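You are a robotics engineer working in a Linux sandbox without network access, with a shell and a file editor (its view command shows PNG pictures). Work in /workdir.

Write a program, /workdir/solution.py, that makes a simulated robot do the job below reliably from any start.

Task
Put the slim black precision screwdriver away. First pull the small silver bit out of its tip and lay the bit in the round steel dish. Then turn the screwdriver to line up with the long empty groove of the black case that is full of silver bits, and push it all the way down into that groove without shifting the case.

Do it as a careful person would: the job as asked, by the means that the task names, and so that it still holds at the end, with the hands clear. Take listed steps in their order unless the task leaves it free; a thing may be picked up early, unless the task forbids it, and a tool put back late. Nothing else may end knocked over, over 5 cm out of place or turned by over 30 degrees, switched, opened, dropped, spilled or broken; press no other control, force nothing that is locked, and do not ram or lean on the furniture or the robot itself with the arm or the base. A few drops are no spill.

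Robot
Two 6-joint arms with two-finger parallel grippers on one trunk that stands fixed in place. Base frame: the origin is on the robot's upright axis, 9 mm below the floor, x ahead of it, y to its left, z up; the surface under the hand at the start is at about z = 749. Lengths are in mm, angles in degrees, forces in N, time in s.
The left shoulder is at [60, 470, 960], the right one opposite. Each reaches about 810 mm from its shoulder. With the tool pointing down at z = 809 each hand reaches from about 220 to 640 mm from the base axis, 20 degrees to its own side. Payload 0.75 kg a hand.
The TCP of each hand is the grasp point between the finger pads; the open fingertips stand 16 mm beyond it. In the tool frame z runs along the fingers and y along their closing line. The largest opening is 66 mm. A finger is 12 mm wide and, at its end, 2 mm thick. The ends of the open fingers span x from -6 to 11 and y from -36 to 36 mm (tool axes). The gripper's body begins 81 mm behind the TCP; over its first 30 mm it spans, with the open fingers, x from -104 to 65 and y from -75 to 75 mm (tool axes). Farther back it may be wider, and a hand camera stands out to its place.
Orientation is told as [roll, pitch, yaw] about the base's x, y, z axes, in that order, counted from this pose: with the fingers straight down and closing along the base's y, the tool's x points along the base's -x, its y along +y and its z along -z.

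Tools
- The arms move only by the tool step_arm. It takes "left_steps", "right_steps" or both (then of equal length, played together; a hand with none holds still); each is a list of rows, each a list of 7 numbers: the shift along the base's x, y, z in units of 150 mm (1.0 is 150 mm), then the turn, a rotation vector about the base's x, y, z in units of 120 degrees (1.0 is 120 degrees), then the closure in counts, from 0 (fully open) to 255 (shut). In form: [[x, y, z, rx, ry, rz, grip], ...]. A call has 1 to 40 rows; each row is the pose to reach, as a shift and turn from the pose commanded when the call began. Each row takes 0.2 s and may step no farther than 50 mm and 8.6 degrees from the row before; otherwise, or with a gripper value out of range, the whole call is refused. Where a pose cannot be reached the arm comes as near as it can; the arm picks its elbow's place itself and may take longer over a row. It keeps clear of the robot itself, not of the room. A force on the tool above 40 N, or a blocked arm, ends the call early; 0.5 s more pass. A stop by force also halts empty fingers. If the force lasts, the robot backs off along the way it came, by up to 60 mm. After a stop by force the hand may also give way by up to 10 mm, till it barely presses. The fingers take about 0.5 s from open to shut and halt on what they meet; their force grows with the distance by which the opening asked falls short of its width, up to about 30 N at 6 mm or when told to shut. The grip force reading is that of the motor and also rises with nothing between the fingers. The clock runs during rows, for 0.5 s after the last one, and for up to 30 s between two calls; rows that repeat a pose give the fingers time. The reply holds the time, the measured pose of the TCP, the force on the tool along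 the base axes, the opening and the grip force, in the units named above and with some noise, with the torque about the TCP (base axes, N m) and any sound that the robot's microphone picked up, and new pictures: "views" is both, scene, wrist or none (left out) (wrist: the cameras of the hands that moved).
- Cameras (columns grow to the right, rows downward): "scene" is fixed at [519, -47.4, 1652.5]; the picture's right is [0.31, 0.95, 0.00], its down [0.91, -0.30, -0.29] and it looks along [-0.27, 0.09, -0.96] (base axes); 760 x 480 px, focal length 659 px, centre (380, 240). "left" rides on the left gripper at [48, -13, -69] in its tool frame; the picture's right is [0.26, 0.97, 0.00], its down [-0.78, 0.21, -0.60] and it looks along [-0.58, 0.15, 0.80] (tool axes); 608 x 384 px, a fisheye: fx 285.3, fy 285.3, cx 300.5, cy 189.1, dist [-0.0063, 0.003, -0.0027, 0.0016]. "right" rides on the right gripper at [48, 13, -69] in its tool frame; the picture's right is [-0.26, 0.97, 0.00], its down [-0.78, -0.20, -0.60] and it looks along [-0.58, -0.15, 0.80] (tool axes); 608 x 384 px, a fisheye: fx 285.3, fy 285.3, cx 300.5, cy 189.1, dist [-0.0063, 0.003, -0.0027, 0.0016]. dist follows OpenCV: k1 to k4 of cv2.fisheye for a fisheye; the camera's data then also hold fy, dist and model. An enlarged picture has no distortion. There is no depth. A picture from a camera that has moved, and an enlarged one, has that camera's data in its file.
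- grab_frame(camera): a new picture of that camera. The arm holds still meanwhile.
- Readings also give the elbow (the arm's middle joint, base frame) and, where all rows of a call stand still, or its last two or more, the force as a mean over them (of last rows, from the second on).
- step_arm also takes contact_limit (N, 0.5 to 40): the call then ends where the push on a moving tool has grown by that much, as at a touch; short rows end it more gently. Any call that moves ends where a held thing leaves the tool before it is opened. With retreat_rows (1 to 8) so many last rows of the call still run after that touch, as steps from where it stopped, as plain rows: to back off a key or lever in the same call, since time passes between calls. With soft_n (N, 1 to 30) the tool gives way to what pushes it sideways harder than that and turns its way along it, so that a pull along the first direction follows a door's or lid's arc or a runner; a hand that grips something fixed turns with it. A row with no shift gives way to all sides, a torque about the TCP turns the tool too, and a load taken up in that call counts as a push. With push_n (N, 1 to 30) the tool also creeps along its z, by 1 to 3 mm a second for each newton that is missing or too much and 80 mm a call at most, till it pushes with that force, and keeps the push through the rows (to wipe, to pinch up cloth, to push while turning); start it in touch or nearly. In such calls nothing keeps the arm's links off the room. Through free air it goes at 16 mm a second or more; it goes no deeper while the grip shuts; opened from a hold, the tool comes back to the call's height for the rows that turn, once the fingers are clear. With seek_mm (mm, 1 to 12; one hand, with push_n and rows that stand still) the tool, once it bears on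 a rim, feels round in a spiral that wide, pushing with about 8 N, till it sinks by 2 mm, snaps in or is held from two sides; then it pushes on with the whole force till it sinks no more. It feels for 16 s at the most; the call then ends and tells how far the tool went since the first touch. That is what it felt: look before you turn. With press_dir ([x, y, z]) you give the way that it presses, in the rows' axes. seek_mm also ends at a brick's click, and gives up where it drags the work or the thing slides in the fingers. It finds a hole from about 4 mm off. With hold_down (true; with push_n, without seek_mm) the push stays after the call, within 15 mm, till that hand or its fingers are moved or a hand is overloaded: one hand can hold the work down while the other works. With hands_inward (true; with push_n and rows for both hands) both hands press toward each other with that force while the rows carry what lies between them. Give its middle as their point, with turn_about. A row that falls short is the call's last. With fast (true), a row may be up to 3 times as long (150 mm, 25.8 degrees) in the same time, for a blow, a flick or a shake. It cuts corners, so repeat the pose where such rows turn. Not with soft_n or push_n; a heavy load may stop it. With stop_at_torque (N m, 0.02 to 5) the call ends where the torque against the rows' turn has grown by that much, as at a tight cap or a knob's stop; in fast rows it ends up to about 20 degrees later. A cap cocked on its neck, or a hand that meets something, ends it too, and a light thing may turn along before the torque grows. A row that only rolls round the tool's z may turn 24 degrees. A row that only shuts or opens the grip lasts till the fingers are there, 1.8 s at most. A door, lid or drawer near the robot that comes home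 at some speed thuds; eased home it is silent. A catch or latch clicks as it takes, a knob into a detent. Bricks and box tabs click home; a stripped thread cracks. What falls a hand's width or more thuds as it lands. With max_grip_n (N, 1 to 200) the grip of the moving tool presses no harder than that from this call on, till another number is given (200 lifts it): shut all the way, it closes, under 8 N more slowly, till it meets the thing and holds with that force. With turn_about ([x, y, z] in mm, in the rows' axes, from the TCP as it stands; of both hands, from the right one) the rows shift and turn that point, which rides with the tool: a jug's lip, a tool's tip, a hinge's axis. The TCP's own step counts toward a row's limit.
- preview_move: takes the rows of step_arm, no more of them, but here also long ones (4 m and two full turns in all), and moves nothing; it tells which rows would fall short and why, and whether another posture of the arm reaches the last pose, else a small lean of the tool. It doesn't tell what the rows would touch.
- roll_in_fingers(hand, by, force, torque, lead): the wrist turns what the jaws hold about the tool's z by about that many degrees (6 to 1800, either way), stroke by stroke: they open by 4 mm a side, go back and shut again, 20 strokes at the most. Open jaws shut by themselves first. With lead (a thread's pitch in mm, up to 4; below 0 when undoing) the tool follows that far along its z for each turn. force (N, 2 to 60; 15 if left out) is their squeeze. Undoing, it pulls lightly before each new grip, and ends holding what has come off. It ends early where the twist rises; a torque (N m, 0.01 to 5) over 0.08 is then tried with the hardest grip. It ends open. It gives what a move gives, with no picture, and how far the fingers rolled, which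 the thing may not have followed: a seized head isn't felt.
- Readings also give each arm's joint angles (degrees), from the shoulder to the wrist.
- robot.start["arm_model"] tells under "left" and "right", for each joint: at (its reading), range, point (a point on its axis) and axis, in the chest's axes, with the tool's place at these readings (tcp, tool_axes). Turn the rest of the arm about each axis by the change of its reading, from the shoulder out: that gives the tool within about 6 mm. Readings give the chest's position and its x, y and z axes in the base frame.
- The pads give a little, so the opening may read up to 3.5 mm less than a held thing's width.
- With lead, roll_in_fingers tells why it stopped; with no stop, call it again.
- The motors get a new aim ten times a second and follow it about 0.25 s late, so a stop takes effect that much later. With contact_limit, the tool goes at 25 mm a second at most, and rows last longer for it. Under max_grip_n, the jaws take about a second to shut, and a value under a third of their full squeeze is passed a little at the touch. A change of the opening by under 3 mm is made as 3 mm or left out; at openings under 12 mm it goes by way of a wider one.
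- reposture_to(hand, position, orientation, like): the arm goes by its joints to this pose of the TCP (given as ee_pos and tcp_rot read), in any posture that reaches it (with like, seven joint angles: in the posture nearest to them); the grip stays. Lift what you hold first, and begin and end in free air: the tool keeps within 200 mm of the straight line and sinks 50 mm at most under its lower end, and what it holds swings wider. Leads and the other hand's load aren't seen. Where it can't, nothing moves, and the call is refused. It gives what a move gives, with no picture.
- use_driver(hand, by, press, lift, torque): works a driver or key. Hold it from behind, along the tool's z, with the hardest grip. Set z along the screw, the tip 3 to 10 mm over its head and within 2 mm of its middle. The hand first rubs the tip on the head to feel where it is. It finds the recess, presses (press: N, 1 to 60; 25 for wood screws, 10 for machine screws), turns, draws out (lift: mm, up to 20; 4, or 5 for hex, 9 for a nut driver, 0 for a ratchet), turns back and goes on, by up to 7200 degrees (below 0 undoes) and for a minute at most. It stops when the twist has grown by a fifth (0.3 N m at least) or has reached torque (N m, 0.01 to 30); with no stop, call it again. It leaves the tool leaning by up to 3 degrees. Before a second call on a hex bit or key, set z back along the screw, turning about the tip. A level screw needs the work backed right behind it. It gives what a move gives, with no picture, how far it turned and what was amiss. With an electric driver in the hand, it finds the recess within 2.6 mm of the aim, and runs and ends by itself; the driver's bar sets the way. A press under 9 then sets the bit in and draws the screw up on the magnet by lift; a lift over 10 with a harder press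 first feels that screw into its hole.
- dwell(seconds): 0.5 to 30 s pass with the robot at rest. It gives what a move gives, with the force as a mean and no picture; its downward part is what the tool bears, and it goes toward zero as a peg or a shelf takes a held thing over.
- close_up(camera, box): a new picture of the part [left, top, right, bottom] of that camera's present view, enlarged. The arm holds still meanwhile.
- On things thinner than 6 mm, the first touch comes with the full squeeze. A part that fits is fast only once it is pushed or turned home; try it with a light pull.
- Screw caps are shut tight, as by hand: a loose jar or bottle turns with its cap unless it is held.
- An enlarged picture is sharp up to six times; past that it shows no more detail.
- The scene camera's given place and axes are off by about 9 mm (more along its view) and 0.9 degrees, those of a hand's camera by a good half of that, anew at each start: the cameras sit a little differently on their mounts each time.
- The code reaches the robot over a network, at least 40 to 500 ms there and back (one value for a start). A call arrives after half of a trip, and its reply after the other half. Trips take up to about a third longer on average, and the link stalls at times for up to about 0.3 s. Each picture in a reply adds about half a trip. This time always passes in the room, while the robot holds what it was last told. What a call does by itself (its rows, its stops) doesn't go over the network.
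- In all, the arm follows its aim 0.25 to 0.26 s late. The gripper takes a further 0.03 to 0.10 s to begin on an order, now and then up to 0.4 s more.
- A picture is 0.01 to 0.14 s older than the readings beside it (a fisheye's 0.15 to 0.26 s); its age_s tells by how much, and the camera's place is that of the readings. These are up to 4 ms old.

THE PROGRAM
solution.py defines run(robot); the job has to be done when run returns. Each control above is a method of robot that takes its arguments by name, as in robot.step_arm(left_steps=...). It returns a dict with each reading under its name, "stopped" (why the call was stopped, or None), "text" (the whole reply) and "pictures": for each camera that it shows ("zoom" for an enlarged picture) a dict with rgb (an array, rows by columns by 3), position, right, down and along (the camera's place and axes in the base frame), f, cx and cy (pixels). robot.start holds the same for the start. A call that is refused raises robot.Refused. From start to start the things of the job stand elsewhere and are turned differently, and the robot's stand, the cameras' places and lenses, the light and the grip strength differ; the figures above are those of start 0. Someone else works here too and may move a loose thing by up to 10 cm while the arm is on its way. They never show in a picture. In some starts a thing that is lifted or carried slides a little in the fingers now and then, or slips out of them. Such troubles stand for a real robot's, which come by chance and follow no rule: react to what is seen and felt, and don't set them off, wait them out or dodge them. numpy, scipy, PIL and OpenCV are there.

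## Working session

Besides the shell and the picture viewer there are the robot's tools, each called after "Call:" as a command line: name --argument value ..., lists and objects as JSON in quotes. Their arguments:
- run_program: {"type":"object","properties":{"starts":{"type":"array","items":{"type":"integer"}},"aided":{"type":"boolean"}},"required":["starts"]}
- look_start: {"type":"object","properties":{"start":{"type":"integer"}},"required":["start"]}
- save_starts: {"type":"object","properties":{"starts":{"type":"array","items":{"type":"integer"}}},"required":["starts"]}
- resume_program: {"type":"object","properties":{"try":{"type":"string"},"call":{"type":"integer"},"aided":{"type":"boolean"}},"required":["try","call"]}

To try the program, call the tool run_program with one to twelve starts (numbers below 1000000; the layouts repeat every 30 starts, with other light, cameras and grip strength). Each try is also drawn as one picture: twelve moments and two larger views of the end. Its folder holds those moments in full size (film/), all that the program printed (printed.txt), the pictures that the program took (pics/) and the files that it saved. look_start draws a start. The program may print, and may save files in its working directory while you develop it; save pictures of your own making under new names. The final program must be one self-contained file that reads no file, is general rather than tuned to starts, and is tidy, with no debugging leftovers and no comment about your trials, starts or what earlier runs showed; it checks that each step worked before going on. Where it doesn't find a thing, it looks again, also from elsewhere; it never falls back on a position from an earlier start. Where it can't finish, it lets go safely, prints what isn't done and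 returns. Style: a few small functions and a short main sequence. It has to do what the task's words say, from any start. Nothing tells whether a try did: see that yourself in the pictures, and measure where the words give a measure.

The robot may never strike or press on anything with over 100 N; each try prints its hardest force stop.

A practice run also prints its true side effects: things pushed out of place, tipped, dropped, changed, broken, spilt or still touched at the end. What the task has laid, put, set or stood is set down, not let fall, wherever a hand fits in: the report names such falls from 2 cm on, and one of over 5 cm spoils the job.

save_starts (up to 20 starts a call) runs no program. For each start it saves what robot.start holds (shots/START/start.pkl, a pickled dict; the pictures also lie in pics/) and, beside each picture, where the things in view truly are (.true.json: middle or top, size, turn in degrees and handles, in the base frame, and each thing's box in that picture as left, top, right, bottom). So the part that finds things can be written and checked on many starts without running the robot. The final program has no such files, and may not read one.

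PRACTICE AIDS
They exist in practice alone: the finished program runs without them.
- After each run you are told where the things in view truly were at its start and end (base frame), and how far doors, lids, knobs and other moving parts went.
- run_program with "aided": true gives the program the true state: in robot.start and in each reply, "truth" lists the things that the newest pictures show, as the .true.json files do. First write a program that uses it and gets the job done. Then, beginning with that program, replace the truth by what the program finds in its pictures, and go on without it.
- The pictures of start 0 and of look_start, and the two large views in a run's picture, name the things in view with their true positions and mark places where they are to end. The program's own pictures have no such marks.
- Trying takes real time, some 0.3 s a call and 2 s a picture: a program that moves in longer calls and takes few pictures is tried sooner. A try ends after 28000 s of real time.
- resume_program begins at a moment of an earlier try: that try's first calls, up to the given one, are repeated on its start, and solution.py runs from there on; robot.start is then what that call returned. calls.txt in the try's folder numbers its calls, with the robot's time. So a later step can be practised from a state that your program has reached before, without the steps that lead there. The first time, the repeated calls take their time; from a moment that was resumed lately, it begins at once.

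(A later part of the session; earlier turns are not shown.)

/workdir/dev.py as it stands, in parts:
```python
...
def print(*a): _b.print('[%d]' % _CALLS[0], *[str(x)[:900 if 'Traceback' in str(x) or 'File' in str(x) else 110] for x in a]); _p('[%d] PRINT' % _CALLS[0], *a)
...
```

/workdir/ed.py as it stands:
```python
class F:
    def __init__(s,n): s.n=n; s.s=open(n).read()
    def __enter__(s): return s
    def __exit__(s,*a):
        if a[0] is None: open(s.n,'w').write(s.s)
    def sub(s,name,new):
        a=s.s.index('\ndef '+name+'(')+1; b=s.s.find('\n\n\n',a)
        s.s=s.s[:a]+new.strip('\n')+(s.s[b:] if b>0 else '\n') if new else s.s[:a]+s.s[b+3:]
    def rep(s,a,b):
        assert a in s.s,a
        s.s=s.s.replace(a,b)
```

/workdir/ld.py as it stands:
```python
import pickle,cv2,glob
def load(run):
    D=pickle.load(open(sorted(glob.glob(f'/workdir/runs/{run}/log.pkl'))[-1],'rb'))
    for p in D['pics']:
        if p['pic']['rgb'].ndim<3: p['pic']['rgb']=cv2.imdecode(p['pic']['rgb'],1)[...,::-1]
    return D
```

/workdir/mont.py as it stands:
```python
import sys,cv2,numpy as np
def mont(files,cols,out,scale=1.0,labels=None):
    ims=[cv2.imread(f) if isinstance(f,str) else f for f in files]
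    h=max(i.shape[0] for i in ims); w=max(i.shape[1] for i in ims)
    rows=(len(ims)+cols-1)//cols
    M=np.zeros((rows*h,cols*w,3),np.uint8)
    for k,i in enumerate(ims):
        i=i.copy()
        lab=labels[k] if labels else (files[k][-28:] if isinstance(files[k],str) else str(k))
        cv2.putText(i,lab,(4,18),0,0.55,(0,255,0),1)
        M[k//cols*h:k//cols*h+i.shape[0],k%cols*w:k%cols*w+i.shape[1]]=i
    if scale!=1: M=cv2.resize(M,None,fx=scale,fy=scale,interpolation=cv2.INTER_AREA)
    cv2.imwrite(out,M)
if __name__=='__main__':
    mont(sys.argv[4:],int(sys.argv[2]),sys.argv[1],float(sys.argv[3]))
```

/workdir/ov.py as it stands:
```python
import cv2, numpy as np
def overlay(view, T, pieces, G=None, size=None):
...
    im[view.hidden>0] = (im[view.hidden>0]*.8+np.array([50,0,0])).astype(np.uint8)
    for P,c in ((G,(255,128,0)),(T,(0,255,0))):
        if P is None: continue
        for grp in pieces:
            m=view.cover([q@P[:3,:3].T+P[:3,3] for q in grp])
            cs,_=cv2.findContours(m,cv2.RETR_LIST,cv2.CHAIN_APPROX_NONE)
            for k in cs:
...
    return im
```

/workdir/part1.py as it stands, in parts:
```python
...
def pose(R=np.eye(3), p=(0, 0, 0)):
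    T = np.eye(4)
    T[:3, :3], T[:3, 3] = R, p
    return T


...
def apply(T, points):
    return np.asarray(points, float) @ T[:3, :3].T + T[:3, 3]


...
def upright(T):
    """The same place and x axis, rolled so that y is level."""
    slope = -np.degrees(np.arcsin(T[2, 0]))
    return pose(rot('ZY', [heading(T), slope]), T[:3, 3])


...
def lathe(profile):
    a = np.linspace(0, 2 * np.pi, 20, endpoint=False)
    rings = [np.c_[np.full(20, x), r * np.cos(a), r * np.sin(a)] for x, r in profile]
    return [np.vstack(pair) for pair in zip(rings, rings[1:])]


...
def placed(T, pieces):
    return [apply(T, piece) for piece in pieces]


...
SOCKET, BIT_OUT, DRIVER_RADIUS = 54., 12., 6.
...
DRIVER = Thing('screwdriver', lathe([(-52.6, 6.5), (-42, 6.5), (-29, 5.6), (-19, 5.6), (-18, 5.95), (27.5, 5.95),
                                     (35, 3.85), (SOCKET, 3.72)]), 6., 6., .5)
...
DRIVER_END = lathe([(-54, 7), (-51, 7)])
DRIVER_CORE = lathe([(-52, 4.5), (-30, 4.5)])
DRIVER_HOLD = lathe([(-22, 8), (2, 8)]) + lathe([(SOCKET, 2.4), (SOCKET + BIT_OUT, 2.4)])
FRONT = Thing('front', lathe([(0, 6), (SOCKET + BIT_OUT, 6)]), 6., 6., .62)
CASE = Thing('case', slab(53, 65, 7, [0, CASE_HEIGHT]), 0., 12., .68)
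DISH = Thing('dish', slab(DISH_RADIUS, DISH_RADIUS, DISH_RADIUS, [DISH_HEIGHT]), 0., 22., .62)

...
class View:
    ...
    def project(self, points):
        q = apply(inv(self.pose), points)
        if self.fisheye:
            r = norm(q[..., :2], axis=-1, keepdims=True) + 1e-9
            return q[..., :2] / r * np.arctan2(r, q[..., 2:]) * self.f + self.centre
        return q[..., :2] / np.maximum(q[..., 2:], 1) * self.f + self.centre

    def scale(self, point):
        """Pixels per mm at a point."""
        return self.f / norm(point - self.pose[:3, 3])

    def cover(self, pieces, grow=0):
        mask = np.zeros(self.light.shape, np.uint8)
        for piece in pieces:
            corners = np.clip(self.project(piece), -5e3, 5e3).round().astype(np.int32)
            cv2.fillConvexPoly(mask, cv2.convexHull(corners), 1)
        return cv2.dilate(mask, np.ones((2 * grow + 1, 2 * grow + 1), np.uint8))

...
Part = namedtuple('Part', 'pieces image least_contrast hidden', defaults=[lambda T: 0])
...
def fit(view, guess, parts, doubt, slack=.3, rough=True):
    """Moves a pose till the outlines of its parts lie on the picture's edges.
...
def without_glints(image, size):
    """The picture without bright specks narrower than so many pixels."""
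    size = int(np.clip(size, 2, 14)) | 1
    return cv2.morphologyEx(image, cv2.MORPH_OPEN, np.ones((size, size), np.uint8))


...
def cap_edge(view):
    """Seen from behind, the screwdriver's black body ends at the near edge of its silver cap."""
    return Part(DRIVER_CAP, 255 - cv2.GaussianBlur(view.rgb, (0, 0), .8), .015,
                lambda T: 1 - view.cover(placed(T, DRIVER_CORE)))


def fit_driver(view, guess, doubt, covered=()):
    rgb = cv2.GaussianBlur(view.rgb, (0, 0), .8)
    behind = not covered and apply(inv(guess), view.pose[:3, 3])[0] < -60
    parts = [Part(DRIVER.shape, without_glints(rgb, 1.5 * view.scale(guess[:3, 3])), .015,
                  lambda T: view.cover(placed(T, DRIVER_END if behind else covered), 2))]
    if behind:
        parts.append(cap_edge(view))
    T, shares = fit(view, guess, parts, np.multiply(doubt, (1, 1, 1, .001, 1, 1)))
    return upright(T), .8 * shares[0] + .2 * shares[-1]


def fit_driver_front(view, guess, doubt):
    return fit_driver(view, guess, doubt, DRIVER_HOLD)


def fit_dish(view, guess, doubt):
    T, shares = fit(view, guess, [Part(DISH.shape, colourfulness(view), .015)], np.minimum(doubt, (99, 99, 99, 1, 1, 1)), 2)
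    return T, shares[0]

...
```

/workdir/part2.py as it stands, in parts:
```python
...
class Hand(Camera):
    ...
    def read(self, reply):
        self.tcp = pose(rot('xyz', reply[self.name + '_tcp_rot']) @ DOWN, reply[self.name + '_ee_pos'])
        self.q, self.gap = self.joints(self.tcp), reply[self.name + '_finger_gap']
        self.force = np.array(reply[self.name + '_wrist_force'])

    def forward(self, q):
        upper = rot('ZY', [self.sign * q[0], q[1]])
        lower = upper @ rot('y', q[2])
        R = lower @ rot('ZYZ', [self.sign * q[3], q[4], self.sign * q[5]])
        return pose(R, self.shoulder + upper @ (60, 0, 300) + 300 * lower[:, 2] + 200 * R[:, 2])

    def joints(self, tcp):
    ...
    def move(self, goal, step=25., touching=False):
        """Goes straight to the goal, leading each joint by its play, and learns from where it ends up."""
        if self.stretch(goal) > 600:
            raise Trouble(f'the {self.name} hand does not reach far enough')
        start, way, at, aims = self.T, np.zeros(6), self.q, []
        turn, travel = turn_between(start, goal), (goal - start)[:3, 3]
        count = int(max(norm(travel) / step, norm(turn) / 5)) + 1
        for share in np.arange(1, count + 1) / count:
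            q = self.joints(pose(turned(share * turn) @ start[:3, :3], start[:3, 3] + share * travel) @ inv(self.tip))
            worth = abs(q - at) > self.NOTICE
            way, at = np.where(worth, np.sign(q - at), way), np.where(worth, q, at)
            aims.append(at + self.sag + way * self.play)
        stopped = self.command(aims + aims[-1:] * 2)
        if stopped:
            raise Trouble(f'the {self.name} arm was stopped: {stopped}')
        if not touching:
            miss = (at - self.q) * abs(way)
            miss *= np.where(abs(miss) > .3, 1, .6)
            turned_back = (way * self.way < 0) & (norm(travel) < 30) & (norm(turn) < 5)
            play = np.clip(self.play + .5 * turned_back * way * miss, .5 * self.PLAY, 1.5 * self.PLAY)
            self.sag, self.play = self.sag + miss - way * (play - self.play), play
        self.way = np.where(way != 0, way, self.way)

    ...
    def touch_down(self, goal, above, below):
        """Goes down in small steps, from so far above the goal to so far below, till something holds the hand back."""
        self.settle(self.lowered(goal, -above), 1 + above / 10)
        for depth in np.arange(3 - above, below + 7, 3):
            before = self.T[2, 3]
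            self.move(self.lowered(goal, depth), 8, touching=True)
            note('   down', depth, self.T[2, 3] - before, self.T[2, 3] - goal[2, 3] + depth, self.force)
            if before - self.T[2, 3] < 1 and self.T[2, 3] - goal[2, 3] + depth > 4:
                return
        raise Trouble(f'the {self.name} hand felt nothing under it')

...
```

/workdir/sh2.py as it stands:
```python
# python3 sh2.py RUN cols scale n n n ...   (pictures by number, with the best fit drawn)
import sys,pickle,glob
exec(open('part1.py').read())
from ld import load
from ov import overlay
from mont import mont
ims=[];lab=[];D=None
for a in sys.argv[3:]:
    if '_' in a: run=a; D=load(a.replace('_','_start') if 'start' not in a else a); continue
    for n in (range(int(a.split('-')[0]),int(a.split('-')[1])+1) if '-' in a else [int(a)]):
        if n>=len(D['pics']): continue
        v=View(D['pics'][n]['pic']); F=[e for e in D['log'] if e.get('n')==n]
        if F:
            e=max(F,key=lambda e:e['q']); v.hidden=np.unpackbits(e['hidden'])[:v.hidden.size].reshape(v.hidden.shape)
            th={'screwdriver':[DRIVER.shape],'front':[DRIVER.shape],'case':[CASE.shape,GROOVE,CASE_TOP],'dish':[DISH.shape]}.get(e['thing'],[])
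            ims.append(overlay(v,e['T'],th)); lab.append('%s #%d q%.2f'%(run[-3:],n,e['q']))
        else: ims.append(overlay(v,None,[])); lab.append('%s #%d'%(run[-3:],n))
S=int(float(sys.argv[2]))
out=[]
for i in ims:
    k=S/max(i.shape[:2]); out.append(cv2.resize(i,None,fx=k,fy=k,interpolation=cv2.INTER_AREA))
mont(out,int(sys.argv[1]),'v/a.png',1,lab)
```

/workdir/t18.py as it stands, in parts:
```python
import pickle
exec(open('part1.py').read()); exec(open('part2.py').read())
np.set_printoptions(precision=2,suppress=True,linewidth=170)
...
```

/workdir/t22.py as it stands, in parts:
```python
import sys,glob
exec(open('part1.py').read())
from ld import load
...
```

View /workdir/v/a.png

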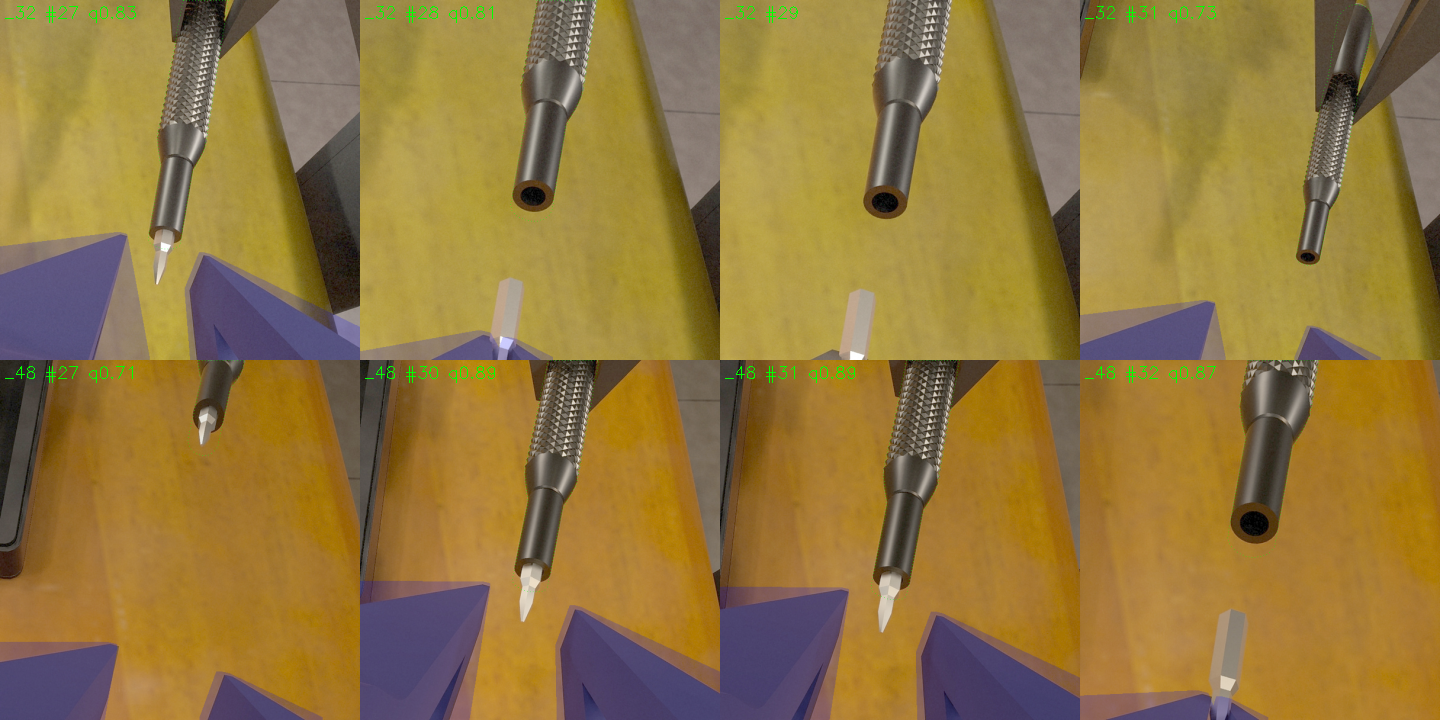

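```bash
cd /workdir && awk '/== lay_bit/{f=1} f' runs/027_start32/notes.txt | cut -c1-140 | grep -v "dish d\|File\|~~\|^    " | head -40; echo; awk '/== lay_bit/{f=1} /== lay_driver/{f=0} f' runs/027_start46/notes.txt | cut -c1-140 | grep -v "dish d" | head -50; grep STOPPED runs/027_start*/notes.txt | cut -c1-220
```

```text
[138] == lay_bit
[156]    #43 bit [21.5 21.4 21.1  6.5 76. ] 0.07 0.77 1.0
[162]    #44 bit [ 2.1 -2.7 21.8  6.3 77.5] 0.07 0.76 1.0
[164]    down -18 -2.7 -0.02 [ 3.2 -3.5  4.2]
[165]    down -15 -2.3 0.68 [ 3.1 -5.6  5.3]
[166]    down -12 -2.3 1.38 [ 3.5 -2.9  5.1]
[167]    down -9 -3.3 1.08 [ 2.8 -3.9  4.6]
[168]    down -6 -3.3 0.78 [ 2.9 -3.6  5.1]
[169]    down -3 -3.05 0.73 [ 1.7 -2.6  3.9]
[170]    down 0 -2.99 0.74 [ 3.  -2.3  5. ]
[171]    down 3 -2.8 0.94 [ 4.1 -3.1  6.6]
[172]    down 6 -0.1 3.83 [ 1.6 -1.6  9.5]
[173]    down 9 -0.09 6.74 [ 4.2 -4.8 18.1]
[177]    #45 bit [36.8 32.8 13.7  5.7 90. ] 0.07 0.6 0.98
[177]    #45 bit [36.8 32.5 14.3  5.7 90. ] 0.04 0.61 0.98
[177]    #45 bit [36.8 32.5 14.3  5.7 90. ] 0.04 0.61 0.98
[177]    #45 bit [36.8 32.5 14.3  5.7 90. ] 0.04 0.61 0.98
[177] PRINT lay_bit: the left hand lost sight of the bit
[181] PRINT shift(-15, 0, -95))
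Refused: row 1 steps farther than a row can; nothing moved


[109] == lay_bit
[126]    down -9 -4.19 -0.58 [2.3 1.1 5.7]
[127]    down -6 -3.15 -0.72 [-6.6  0.3  8.1]
[128]    down -3 -1.17 1.11 [3.6 2.1 4.5]
[129]    down 0 -1.08 3.03 [-4.3  0.1  8.4]
[130]    down 3 0.18 6.21 [ 3.6 -1.6 10.9]
[130] in dish 3.0 [-0.   2.8  3.2]
[135] PRINT lay_bit: the bit is not seen in the dish
[149]    #37 bit [34.9 32.7  9.  25.5 42.6] 0.07 0.65 0.92
[149]    #37 bit [34.2 32.8  7.6 24.5 43.7] 0.04 0.54 0.92
[149]    #37 bit [33.3 32.3  5.1 23.6 43.7] 0.03 0.63 0.93
[149]    #37 bit [-39.5  23.7  13.8   5.4  58.7] 0.02 0.74 0.94
[165]    #42 bit [-49.7 -27.9   5.2  26.9  14.7] 0.03 0.73 0.51
[165]    #42 bit [-42.4 -44.8  21.6   5.2  84.3] 0.03 0.62 0.68
[168]    #43 bit [-46.2  54.4  24.5   5.1  80.7] 0.07 0.7 0.58
[168]    #43 bit [23.7 37.2 14.   5.6  3.2] 0.02 0.52 1.0
[172]    #44 bit [-35.2 -26.7  26.7   9.7  90. ] 0.07 0.56 1.0
[172] PRINT lay_bit: the left hand lost sight of the bit
[190]    #48 bit [35.1 32.7  9.2 26.  42.6] 0.07 0.63 0.92
[190]    #48 bit [33.8 32.1  5.8 25.  43.1] 0.04 0.64 0.93
[190]    #48 bit [33.7 32.3  5.1 22.6 43.6] 0.03 0.66 0.93
[205]    #53 bit [-51.1 -23.8   5.   16.9  14.7] 0.02 0.8 0.47
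[208]    #54 bit [-45.4  56.6  19.9   4.7  82.7] 0.04 0.74 0.58
runs/027_start48/notes.txt:[37] STOPPED stopped in row 4 (left hand): the held thing left the tool; the commanded pose is now the measured one
runs/027_start48/notes.txt:[99] STOPPED stopped in row 2 (right hand): the force on the tool passed its limit at 40 N (the readings are from after the stop); the commanded pose is now the measured one
```

```bash
cd /workdir && python3 - <<'E'
from ld import load
import numpy as np
np.set_printoptions(precision=2,suppress=True,linewidth=150)
D=load('027_start32')
C=[e for e in D['log'] if 'call' in e and 'fn' in e]
for e in C[-7:]:
    r=e['r']; print(e['call'],e['fn'],r.get('left_ee_pos'),r.get('left_tcp_rot'),r.get('left_joint angles'),r.get('stopped'), len(e['kw'].get('left_steps',[])))
E
awk '/== pull_bit/{f=1} /PRINT/{f=0} f' runs/027_start37/notes.txt | cut -c1-140 | awk '!s[$1$2]++' | tail -16
```

```text
175 step_arm [316.8, 157.6, 779.7] [0.2, -0.4, -102.5] [50.5, 28.4, 0.0, 107.7, 0.3, 43.6, -52.3] None 3
176 step_arm [314.3, 157.4, 777.5] [-0.2, -0.2, -102.5] [50.8, 28.7, 0.0, 107.7, 0.3, 43.6, -52.0] None 3
177 close_up None None None None 0
178 dwell [314.2, 157.5, 777.2] [-0.2, -0.2, -102.5] [50.8, 28.7, 0.0, 107.7, 0.3, 43.6, -52.0] None 0
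179 step_arm [313.0, 158.4, 847.0] [-0.3, 0.1, -102.6] [50.9, 20.0, 0.0, 105.6, 0.1, 54.7, -51.9] None 5
180 step_arm [313.8, 158.1, 847.1] [-0.1, 0.0, -102.3] [50.8, 20.0, 0.0, 105.6, 0.0, 54.5, -51.5] None 6
181 step_arm [352.6, 335.9, 847.1] [9.4, 18.3, 174.0] [22.1, -0.6, 0.0, 139.7, 11.1, 21.2, -175.1] None 33
[17] == pull_bit
   #13 screw d12 q0.92 [468.8  27.5 749.7] [-6.2 -1.   3.7] [-0.4  4.1  0.3]
   #14 screw d11 q0.76 [465.8  27.3 757. ] [-3.1 -0.2  7.3] [-0.2  2.3  0.5]
   #15 screw d8 q0.67 [466.9  30.3 754.8] [-6.   0.7  6.3] [-0.2  2.2  0.9]
[40]    down -3 0.1 2.34 [ 7.5 -9.4  0.6]
[41]    down 0 -2.83 2.51 [  6.9 -13.1   0.6]
[42]    down 3 -0.99 4.52 [ 12.4 -17.4  -5.1]
[42] at grasp [-6.8 -1.8 -2.3] want [-8.   0.  -3.9] [ 12.4 -17.4  -5.1]
```

```bash
cd /workdir && python3 sh2.py 4 350 027_32 44 45 027_46 32 33 37 027_37 14 15 027_48 25; awk '/^\[8[0-9]\]/{f=1} /^\[105\]/{f=0} f' runs/027_start48/notes.txt | cut -c1-140 | awk '!s[$1$2]++' | head -30;  grep -B14 "STOPPED stopped in row 2" runs/027_start48/notes.txt | cut -c1-140| awk '!s[$1$2]++'
```

```text
   #22 screw d12 q0.81 [389.5  30.1 742.9] [ 0.2  2.3 18.9] [-0.   0.7  2.2]
   #23 screw d13 q0.88 [387.8  38.1 743.5] [-1.7  8.   0.7] [ 0.2 -3.9  1.9]
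   #24 screw d7 q0.66 [383.7  40.5 741.3] [-4.1  2.4 -2.2] [-0.1  1.6  0. ]
[93]    down -3 -5.3 -1.76 [1.5 5.6 3.8]
[94]    down 0 -1.41 -0.18 [2.6 5.5 3.9]
[95]    down 3 -4.99 -2.17 [1.9 3.6 5.2]
[96]    down 6 0.0 0.83 [ -5.9 -16.4   5.9]
[97]    down 9 0.1 3.94 [ 4.5 14.5 10.8]
[98]    down 12 0.12 7.05 [-0.6  1.4 13.7]
[98] at grasp [-8.6 -2.7 -8.8] want [-8.   0.  -3.9] [-0.6  1.4 13.7]
[99] STOPPED stopped in row 2 (right hand): the force on the tool passed its limit at 40 N (the readings are from after the stop); the comma
```

View /workdir/v/a.png

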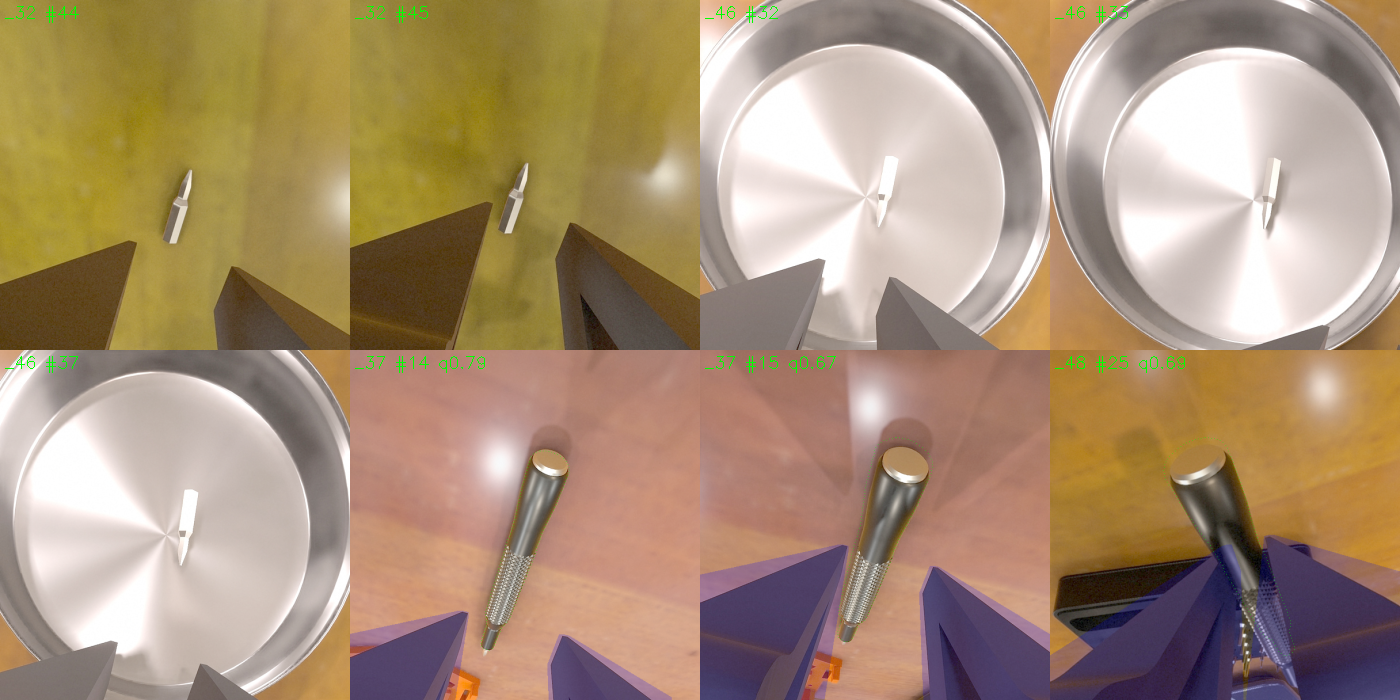

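```bash
cd /workdir && grep -l "left the tool" runs/*/notes.txt runs/*/printed.txt 2>/dev/null | xargs -n1 dirname | sort -u | while read d; do echo $d $(cat $d/notes.txt $d/printed.txt 2>/dev/null| grep "STOPPED.*left the tool" | sed 's/STOPPED stopped in//; s/hand.*//' | sort -u| tr '\n' ' '); done; ls runs | wc -l; ls runs | sed 's/.*start//' | sort -n | uniq | tr '\n' ' '
python3 - <<'E'
import glob,numpy as np,pickle
for d in sorted(glob.glob('/workdir/runs/02[4-7]*')):
    try: D=pickle.load(open(d+'/log.pkl','rb'))
    except: continue
    out=[]
    for th in ('screwdriver','case','dish'):
        F=[e for e in D['log'] if e.get('thing')==th and e['q']>.7]
        ns=sorted({e['n'] for e in F})[:2]
        if len(ns)==2:
            a,b=[max((e for e in F if e['n']==n),key=lambda e:e['q'])['T'] for n in ns]
            out.append(int(np.linalg.norm((a-b)[:2,3])))
    print(d[-11:],out,end='; ')
E
```

```text
runs/010_start1 [32] row 5 (right
runs/011_start1 [12] row 4 (right
runs/012_start1 [32] row 5 (right
runs/015_start1 [35] row 5 (right [87] row 6 (left
runs/016_start0 [33] row 5 (right [49] row 5 (right [64] row 5 (right
runs/016_start2 [112] row 3 (left [64] row 5 (right
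runs/017_start0 [8] row 2 (right
runs/019_start0
runs/020_start0
runs/026_start13 [104] row 12 (right [155] row 8 (right [41] row 4 (left
runs/027_start48 [37] row 4 (left
48
0 1 2 3 4 5 8 10 11 13 20 25 27 31 32 33 36 37 39 42 44 45 46 47 48 /024_start4 [61, 29, 43]; /024_start5 [7, 6, 20]; /024_start8 [12, 6, 11]; 025_start10 [21, 8, 16]; 025_start20 [6, 24, 26]; 025_start27 [9, 14, 10]; /025_start8 [13, 2, 11]; 026_start11 [14, 13, 16]; 026_start13 [25, 28]; 026_start25 [5, 15, 10]; 027_start31 [3, 6, 8]; 027_start32 [20, 18]; 027_start33 [8, 4, 5]; 027_start36 [28, 14, 24]; 027_start37 [6, 8, 11]; 027_start39 [12, 14, 26]; 027_start42 [5, 7, 16]; 027_start44 [2, 14, 16]; 027_start45 [20, 28, 4]; 027_start46 [17, 19, 15]; 027_start47 [11, 27, 24]; 027_start48 [29]; 
```

```bash
cd /workdir && cat ov.py; python3 sh2.py 2 640 027_32 28 027_48 32
```

```text
import cv2, numpy as np
def overlay(view, T, pieces, G=None, size=None):
    im = np.clip(255*(view.rgb[..., ::-1]/255)**.5,0,255).astype(np.uint8).copy()
    im[view.hidden>0] = (im[view.hidden>0]*.8+np.array([50,0,0])).astype(np.uint8)
    for P,c in ((G,(255,128,0)),(T,(0,255,0))):
        if P is None: continue
        for grp in pieces:
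            m=view.cover([q@P[:3,:3].T+P[:3,3] for q in grp])
            cs,_=cv2.findContours(m,cv2.RETR_LIST,cv2.CHAIN_APPROX_NONE)
            for k in cs:
                for p in k[::5,0]: im[p[1]:p[1]+1,p[0]:p[0]+1]=c
    return im
```

View /workdir/v/a.png

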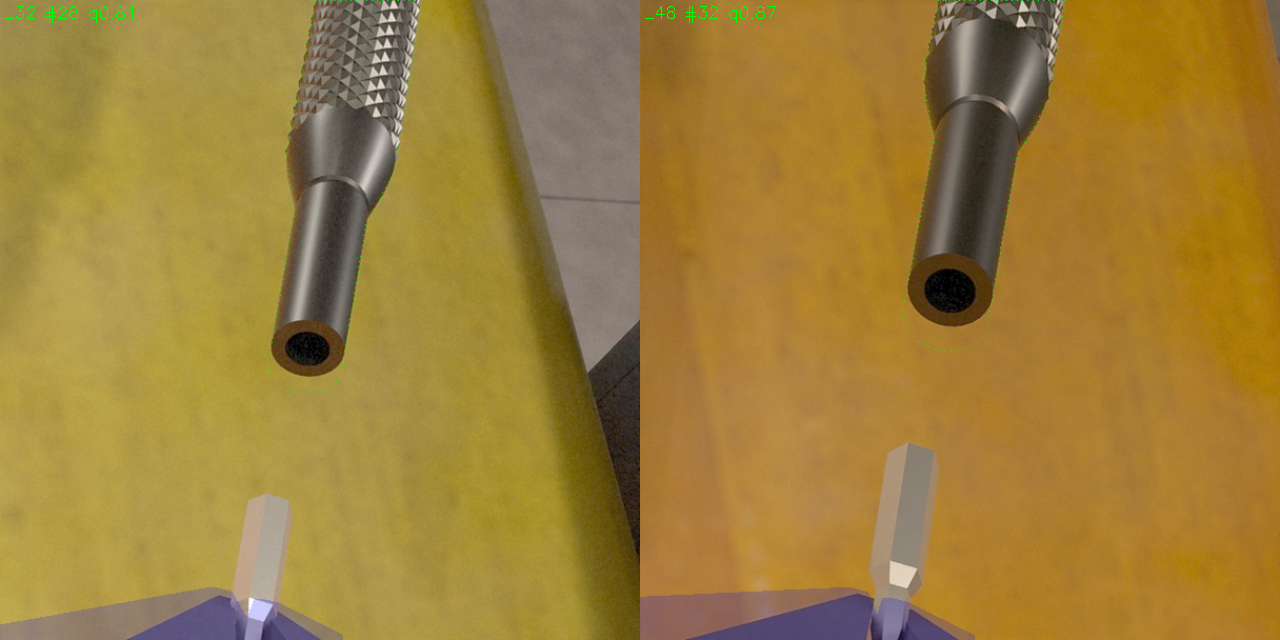

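```bash
cd /workdir && cp part1.py part1_old.py && python3 - <<'E'
from ed import F
with F('part1.py') as f:
    f.sub('fit_driver','''
def driver_body(view, guess, covered):
    image = without_glints(cv2.GaussianBlur(view.rgb, (0, 0), .8), 1.5 * view.scale(guess[:3, 3]))
    return Part(DRIVER.shape, image, .015, lambda T: view.cover(placed(T, covered), 2))


def fit_driver(view, guess, doubt):
    behind = apply(inv(guess), view.pose[:3, 3])[0] < -60
    parts = [driver_body(view, guess, DRIVER_END), cap_edge(view)] if behind else [driver_body(view, guess, [])]
    T, shares = fit(view, guess, parts, np.multiply(doubt, NO_ROLL))
    return upright(T), .8 * shares[0] + .2 * shares[-1]
''')
    f.sub('fit_driver_front','''
def fit_driver_front(view, guess, doubt):
    body = driver_body(view, guess, DRIVER_HOLD + BIT)
    rim = Part(SOCKET_RIM, body.image, .015, lambda T: view.cover(placed(T, DRIVER.shape + BIT)))
    T, shares = fit(view, guess, [body, rim, rim], np.multiply(doubt, NO_ROLL))
    return upright(T), .85 * shares[0] + .15 * shares[1]
''')
    f.rep('DRIVER_HOLD = lathe([(-22, 8), (2, 8)]) + lathe([(SOCKET, 2.4), (SOCKET + BIT_OUT, 2.4)])','''DRIVER_HOLD = lathe([(-22, 8), (2, 8)])
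SOCKET_RIM = lathe([(SOCKET - .1, 3.72), (SOCKET, 3.72)])
BIT = lathe([(SOCKET, 2.2), (SOCKET + 3, 2.2), (SOCKET + 4, 1.6), (SOCKET + BIT_OUT, 1.2)])
NO_ROLL = (1, 1, 1, .001, 1, 1)''')
E
cat > t23.py <<'E'
import sys,glob,time
import numpy as np,cv2
from ld import load
def env(f):
    d={}; exec(open(f).read(),d); return d
O,N=env('part1_old.py'),env('part1.py')
for d in sorted(glob.glob('runs/02[4-7]*')):
    D=load(d[5:]); L=D['log']; out=''
    ns=sorted({e['n'] for e in L if e.get('thing')=='front'})
    last=[e['n'] for e in L if e.get('thing')=='front' and e['doubt']==6][0]
    Tn=None
    for n in [n for n in ns if n<=last]:
        F=[e for e in L if e.get('n')==n]; e=max(F,key=lambda e:e['q'])
        v=N['View'](D['pics'][n]['pic']); v.hidden=np.unpackbits(e['hidden'])[:v.hidden.size].reshape(v.hidden.shape)
        G=[g['guess'] for g in F] if Tn is None else [N['moved'](Tn,(0,0,r*e['doubt'])) for r in (0,.6,-.6)]
        Tn,q=N['best'](N['fit_thing'](v,N['FRONT'],g,e['doubt']) for g in G)
        out+=' %.2f>%.2f %+.1f|'%(e['q'],q,N['apply'](np.linalg.inv(e['T'])@Tn,(54,0,0))[0]-54)
    g=cv2.GaussianBlur(v.rgb.mean(2),(0,0),v.scale(Tn[:3,3])*1.2)
    for T in (e['T'],Tn):
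        y,x=np.mgrid[-2:2:.1,-6:6:.1]; uv=v.project(N['apply'](T,np.dstack([x+54,y,0*x]))).astype(np.float32)
        s=cv2.remap(g,uv[...,0],uv[...,1],1,borderValue=255); m=s<s.min()+2
        out+='  err %+.1f'%x[m].mean()
    print(d[-7:],out,flush=True)
E
python3 t23.py
```

```text
_start4  1.00>0.99 +0.0| 0.91>0.94 -0.1| 0.92>0.95 -0.1| 0.93>0.93 -0.0| 0.88>0.90 +0.1|  err -0.2  err -0.1
_start5  0.90>0.92 -0.1| 0.94>0.96 -0.0| 0.96>0.97 -0.0| 0.97>0.97 -0.0| 0.94>0.95 -0.1|  err -0.1  err -0.1
_start8  0.85>0.88 +0.3| 0.96>0.99 +0.0| 0.94>0.96 +0.0| 0.94>0.95 +0.0| 0.94>0.94 -0.0|  err -0.1  err -0.1
start10  0.88>0.89 +0.3| 1.00>0.99 +0.0| 0.99>0.99 +0.0| 0.98>0.98 -0.0| 0.98>0.96 -0.1|  err -0.1  err -0.0
start20  0.81>0.83 +0.2| 0.97>0.98 -0.0| 0.97>0.97 -0.0| 0.99>0.98 -0.0| 0.94>0.95 -0.1|  err -0.1  err -0.1
start27  0.88>0.91 +0.7| 0.93>0.95 -0.0| 0.95>0.95 +0.0| 0.95>0.95 -0.1| 0.92>0.92 -0.1|  err -0.1  err -0.0
_start8  0.86>0.90 +0.6| 0.97>0.97 -0.2| 0.94>0.94 -0.0| 0.95>0.94 -0.0| 0.96>0.96 -0.1|  err -0.1  err -0.0
start11  1.00>1.00 -0.0| 0.99>0.99 -0.0| 0.99>0.99 -0.0| 1.00>0.99 -0.1| 0.98>0.97 +0.0|  err -0.1  err -0.1
start13  0.99>0.99 -0.1| 0.96>0.97 +0.1| 0.96>0.95 +0.0| 0.97>0.97 +0.0| 0.95>0.95 -0.0|  err -0.1  err -0.0
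start25  0.93>0.93 -0.1| 0.94>0.96 -0.1| 0.99>0.98 +0.0| 0.99>0.98 +0.0| 0.94>0.96 +0.0|  err -0.1  err -0.1
start31  0.98>0.98 +0.2| 0.96>0.96 +0.0| 0.95>0.95 +0.1| 0.95>0.96 +0.1| 0.97>0.98 -0.0|  err -0.1  err -0.0
start32  0.65>0.74 -0.5| 0.90>0.95 -0.9| 0.91>0.94 -0.6| 0.79>0.90 -0.8| 0.83>0.88 -0.5| 0.81>0.91 -0.8|  err -2.5  err -0.0
start33  0.99>0.99 -0.2| 0.99>0.99 -0.0| 0.99>0.99 +0.1| 1.00>0.99 -0.1| 0.92>0.94 -0.4|  err -0.9  err -0.1
start36  0.86>0.88 +0.2| 0.93>0.95 +0.0| 0.94>0.94 -0.1| 0.93>0.93 -0.0| 0.94>0.94 -0.0|  err -0.1  err -0.0
start37  0.93>0.94 -0.0| 0.96>0.95 -0.1| 0.96>0.97 -0.0| 0.96>0.97 -0.1| 0.91>0.91 -0.6|  err -0.9  err -0.2
start39  0.96>0.96 -0.2| 0.94>0.93 +0.0| 0.93>0.95 -0.0| 0.96>0.96 -0.0| 0.87>0.90 -0.1|  err -0.1  err -0.1
start42  0.83>0.86 +0.0| 0.96>0.96 -0.0| 0.97>0.98 +0.0| 0.97>0.97 -0.0| 0.91>0.93 -0.1|  err -0.1  err -0.1
start44  1.00>1.00 +0.1| 0.94>0.93 -0.1| 0.95>0.97 -0.0| 0.96>0.95 -0.0| 0.89>0.90 -0.0|  err -0.1  err -0.0
start45  0.99>1.00 -0.1| 0.99>0.99 -0.1| 0.96>0.97 +0.1| 0.97>0.97 -0.0| 0.91>0.92 +0.0|  err -0.1  err -0.0
start46  0.95>0.99 +0.0| 0.98>0.99 +0.1| 0.95>0.96 -0.0| 0.94>0.99 -0.0| 0.93>0.95 +0.1|  err -0.1  err -0.1
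start47  0.97>0.98 -0.1| 0.99>1.00 -0.1| 0.97>0.97 -0.1| 0.97>0.97 -0.0| 0.97>0.98 -0.0|  err -0.0  err -0.0
start48  0.71>0.72 -4.7| 0.82>0.92 -1.4| 0.87>0.97 -0.9| 0.89>0.94 -0.8| 0.89>0.93 -0.8| 0.87>0.97 -1.3|  err -3.1  err -0.0
```

```bash
cd /workdir && python3 - <<'E'
import glob,re
for d in sorted(glob.glob('runs/027*')):
    L=open(d+'/notes.txt').read().split('\n'); cur=[]
    for l in L:
        m=re.match(r'\[\d+\]\s+down (\S+) (\S+) (\S+) \[(.*)\]',l)
        if m: cur.append((float(m[2]),float(m[3]),float(m[4].split()[2])))
        elif cur:
            print(d[-2:],l.split('] ',1)[1][:27].ljust(27),' '.join('%.1f/%.0f'%(c[0],c[2]) for c in cur[-6:]),' lag %.1f'%cur[-1][1]); cur=[]
E
```

```text
31 at grasp [-7.4  1.1 -2.9] w -3.5/-2 -0.3/-1 -2.7/8 0.0/9  lag 6.3
31 [-2.3  0.   0.1] [-0.   1.2 -1.4/5 -3.3/4 -4.1/4 -2.4/5 -1.2/7 -0.1/11  lag 5.3
31 at grasp [-7.4  0.1 -4. ] w -3.8/-1 -2.5/-2 -0.3/8 0.0/12  lag 5.8
31 in dish 2.9 [ 2.5 -1.2 -0.  -2.0/6 -2.8/6 -2.4/6 -3.4/7 -0.3/12 -0.1/11  lag 6.0
31 felt [-35.1   1.1  20.3] [  -1.8/-0 -4.0/4 -3.3/4 -0.6/1 -0.8/14 0.1/18  lag 6.3
32 at grasp [ -9.6   2.1 -10.6 -4.0/-0 -3.1/4 -4.2/-1 -1.4/6 -0.1/10 -0.0/13  lag 5.3
32 [-3.  -0.3  0.2] [-0.2  2.8 -3.9/4 -3.1/4 -3.6/4 -2.2/5 -0.2/10 -0.1/12  lag 6.8
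32 at grasp [-7.8  1.7 -3.3] w 0.5/-8 -5.8/4 -0.1/2 -0.0/5  lag 6.5
32    #45 bit [36.8 32.8 13.7  -3.3/5 -3.0/4 -3.0/5 -2.8/7 -0.1/10 -0.1/18  lag 6.7
33 at grasp [-7.7 -0.1 -3.3] w -2.5/-3 -4.0/3 -0.1/6 0.1/8  lag 5.8
33 [ 4.  -1.3 -9.9] [0.8 4.6 1 -6.8/4 -3.5/6 0.0/-8 -4.0/4 0.0/-2 -0.6/8  lag 4.6
33 at grasp [-8.   0.6 -3.2] w -4.6/6 -0.2/10 -0.1/12 -0.1/16  lag 6.7
33 in dish 2.8 [ 1.8 -1.1  0.7 -3.7/5 -2.7/4 -3.5/5 -0.7/7 -0.1/9 0.0/13  lag 6.7
33 felt [-35.7  -0.   20. ] [1 -5.2/5 -0.8/5 -4.6/5 -1.5/5 -1.3/10 0.1/13  lag 6.0
36 at grasp [-9.8  1.7 -7.8] w -1.9/5 -4.2/6 -2.9/5 -0.7/7 -0.1/12  lag 5.0
36 [ 2.6 -1.6 -7.1] [-0.1  2.8 -1.1/5 -4.5/4 -1.6/6 -0.7/6 -1.1/9 0.1/14  lag 8.0
36 at grasp [-7.4  0.1 -4.6] w -3.5/4 -3.8/4 0.5/1 -0.6/11  lag 5.3
36 in dish 2.9 [ 1.7 -1.2  3.  -3.2/5 -3.9/6 -2.3/6 -0.6/7 -0.1/12  lag 6.0
36 felt [-35.2   0.3  20.2] [1 -2.8/4 -1.3/1 -5.5/3 -3.1/-7 0.1/1 0.0/10  lag 6.1
37 at grasp [-6.8 -1.8 -2.3] w 0.1/1 -2.8/1 -1.0/-5  lag 4.5
37 at grasp [ -8.5  -0.1 -12.  -4.5/-7 -2.0/-7 -3.5/-8 -2.9/-8 -1.4/-6 -0.2/3  lag 7.0
37 [-2.6 -0.4  4.5] [0.2 2.8 1 -4.4/5 -3.7/5 0.1/0 -3.0/9 -0.8/10 -0.1/16  lag 6.7
37 at grasp [-7.6 -1.1 -3.6] w -4.8/5 -1.8/8 0.0/11 -0.0/13  lag 6.3
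37 in dish 3.0 [ 0.5  0.9 -2.  -0.1/2 -5.0/6 -4.2/4 -0.8/-8 -2.4/6 -0.8/10  lag 4.0
37 felt [-36.   -0.2  20. ] [  -3.1/5 -5.8/4 -1.7/4 -1.7/-5 -0.1/15 0.1/17  lag 6.0
39 at grasp [-7.8  0.1 -4.9] w -3.4/-2 -1.5/-1 -1.9/-2 0.0/7  lag 5.0
39 [ 1.1 -0.7 -5.6] [-0.   0.9 -2.4/4 -3.1/5 -3.0/5 -4.0/5 -0.6/7 -0.1/12  lag 5.1
39 at grasp [-9.1  0.3 -6.6] w -3.7/2 -0.7/4 -3.0/5 -0.3/7 0.0/10  lag 6.3
39 in dish 3.0 [ 1.9 -1.6  4.2 -3.6/5 -1.8/5 -1.9/7 -0.1/10  lag 4.2
39 felt [-35.6   0.7  19.7] [- -3.8/4 -2.5/5 -3.0/0 -2.9/4 -1.1/4 0.1/12  lag 5.7
42 at grasp [-6.6  2.2 -0.7] w -1.1/4 -3.0/-2 0.4/-1  lag 5.4
42 [-0.3 -0.2 -2.5] [-0.   2.8 -1.0/4 -3.6/4 -2.9/4 -2.0/4 -1.0/6 0.0/8  lag 6.6
42 at grasp [-7.9 -0.5 -5.6] w -4.3/4 -3.7/5 -1.1/7 -0.1/11  lag 4.3
42 in dish 3.0 [ 1.8 -0.8  4.9 -1.7/6 -3.0/6 -1.6/7 -0.1/11  lag 4.9
42 felt [-36.4  -0.1  19.4] [  -2.2/-1 -3.2/4 -4.2/4 -0.6/6 -2.2/5 -0.1/13  lag 5.4
44 at grasp [-7.8 -0.8 -2.8] w -3.8/6 -1.3/6 -0.1/6 -0.2/9  lag 6.3
44 [-0.8 -0.6 -2.2] [ 0.  -0.9 -1.1/6 -4.2/3 -2.9/3 -2.3/4 -0.1/8 -0.8/8  lag 5.5
44 at grasp [-7.9  1.1 -4.8] w -0.9/6 -1.4/5 -2.5/5 -1.2/8 -0.1/11  lag 8.1
44 in dish 3.1 [ 0.5  0.5 -2.9 -2.5/6 -3.2/5 -2.6/6 -2.2/5 -0.4/13 -0.2/15  lag 6.1
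44 felt [-35.4  -0.7  19.7] [  0.0/-2 -6.5/5 -0.5/4 -3.6/9 0.1/10 0.1/14  lag 5.7
45 at grasp [-8.  -1.  -3.2] w -6.7/3 1.0/4 -0.9/7 -0.1/9  lag 5.9
45 [-2.4  0.5  3.2] [ 0.  -0.7 -5.4/4 -2.0/-3 -4.1/4 -1.5/6 -1.1/7 -0.1/8  lag 4.1
45 at grasp [-9.4  1.  -4.2] w -0.8/-1 -2.5/5 -2.2/7 -0.1/12  lag 5.7
45 in dish 2.9 [ 0.3 -0.5 -2.1 -2.9/6 -3.1/6 -2.8/6 -2.5/5 -0.1/8 -0.0/10  lag 6.9
45 felt [-34.5   1.   20.8] [1 -2.1/6 -3.3/6 -2.1/5 -3.5/5 -0.7/3 0.2/14  lag 6.8
46 at grasp [-8.1 -0.2 -5.2] w -4.7/4 -1.6/-5 -0.9/9 0.1/12  lag 4.7
46 [-3.3  1.4  4.4] [ 0.   1.8 0.0/7 -11.6/10 -0.3/-3 0.2/0 -0.3/-0 0.1/5  lag 5.1
46 at grasp [-8.1 -0.4 -4.2] w -2.6/-7 -4.6/5 0.0/5 0.2/9  lag 5.7
46 in dish 3.0 [-0.   2.8  3.2 -4.2/6 -3.1/8 -1.2/4 -1.1/8 0.2/11  lag 6.2
46 felt [-36.1  -1.4  19.6] [  -3.3/-1 -3.2/-2 -2.5/4 -2.8/-0 0.0/2 0.4/14  lag 5.7
47 at grasp [-9.   2.1 -9.4] w -4.1/-1 -1.2/5 -3.0/5 -2.3/8 -0.1/10 -0.1/11  lag 6.6
47 [-6.7  0.5 10.2] [ 0.  -0.  -0.4/1 -6.0/5 -1.2/-8 -2.4/8 -1.0/11 -0.1/15  lag 6.7
47 at grasp [-7.1 -0.4 -3.6] w -2.1/-8 -3.9/7 -0.2/-6 0.3/11  lag 6.3
47 in dish 1.9 [ 1.7 -0.8  3.7 -3.4/5 -4.0/4 0.2/7 -0.8/11 -0.3/15  lag 6.7
47 felt [-36.1  -1.4  19.8] [  -4.7/-3 -0.1/-1 -2.4/-1 -4.0/-0 -0.1/1 0.2/11  lag 5.9
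48 at grasp [-9.2 -0.1 -7.3] w -3.5/5 -2.6/6 -2.7/5 -1.1/8 -0.1/11  lag 5.6
48 at grasp [-8.2  2.1 -7.4] w -2.4/5 -2.8/5 -3.0/5 -0.9/10 0.0/10  lag 5.5
48 [17.1  0.2 -2.1] [-0.   1.1 -2.0/6 -1.3/6 -3.4/7 -3.0/5 -0.8/9  lag 5.1
48 at grasp [-8.6 -2.7 -8.8] w -5.3/4 -1.4/4 -5.0/5 0.0/6 0.1/11 0.1/14  lag 7.0
```

```bash
cd /workdir && cat t21.py; python3 - <<'E'
from ed import F
with F('part2.py') as f:
    f.rep("""            if before - self.T[2, 3] < 1 and self.T[2, 3] - goal[2, 3] + depth > 4:
                return""","""            lag = self.T[2, 3] - goal[2, 3] + depth
            if before - self.T[2, 3] < 1 and lag > (4 if self.force[2] > 2 else 9):
                return""")
    f.rep("""        start, way, at, aims = self.T, np.zeros(6), self.q, []
""","""        ahead = self.joints(goal @ inv(self.tip)) - self.q
        if abs(ahead[3] + ahead[5]) > 120:
            halfway = self.forward(self.q + ahead / 2) @ self.tip
            self.move(pose(halfway[:3, :3], (self.T + goal)[:3, 3] / 2), step)
        start, way, at, aims = self.T, np.zeros(6), self.q, []
""")
E
```

```text
import sys
exec(open('part1.py').read())
from ld import load
np.set_printoptions(precision=1,suppress=True,linewidth=170)
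def note(*a): print(*[round(x,2) if isinstance(x,float) else x for x in a],end=' ')
for r,ns in (('025_start8',[31]),('025_start10',[28]),('025_start20',[28]),('025_start27',[37]),('026_start25',[27,28,35,36,40,41]),('026_start11',[32,33,40,41,45,46]),('026_start13',[41,42,46,47])):
    D=load(r)
    for n in ns:
        e=[e for e in D['log'] if e.get('thing')=='dish' and e['n']<n][-1]; v=View(D['pics'][n]['pic']); v.n=n
        print(r,n,lying_bit(v,apply(e['T'],(0,0,16)),30,False) is not None)
```

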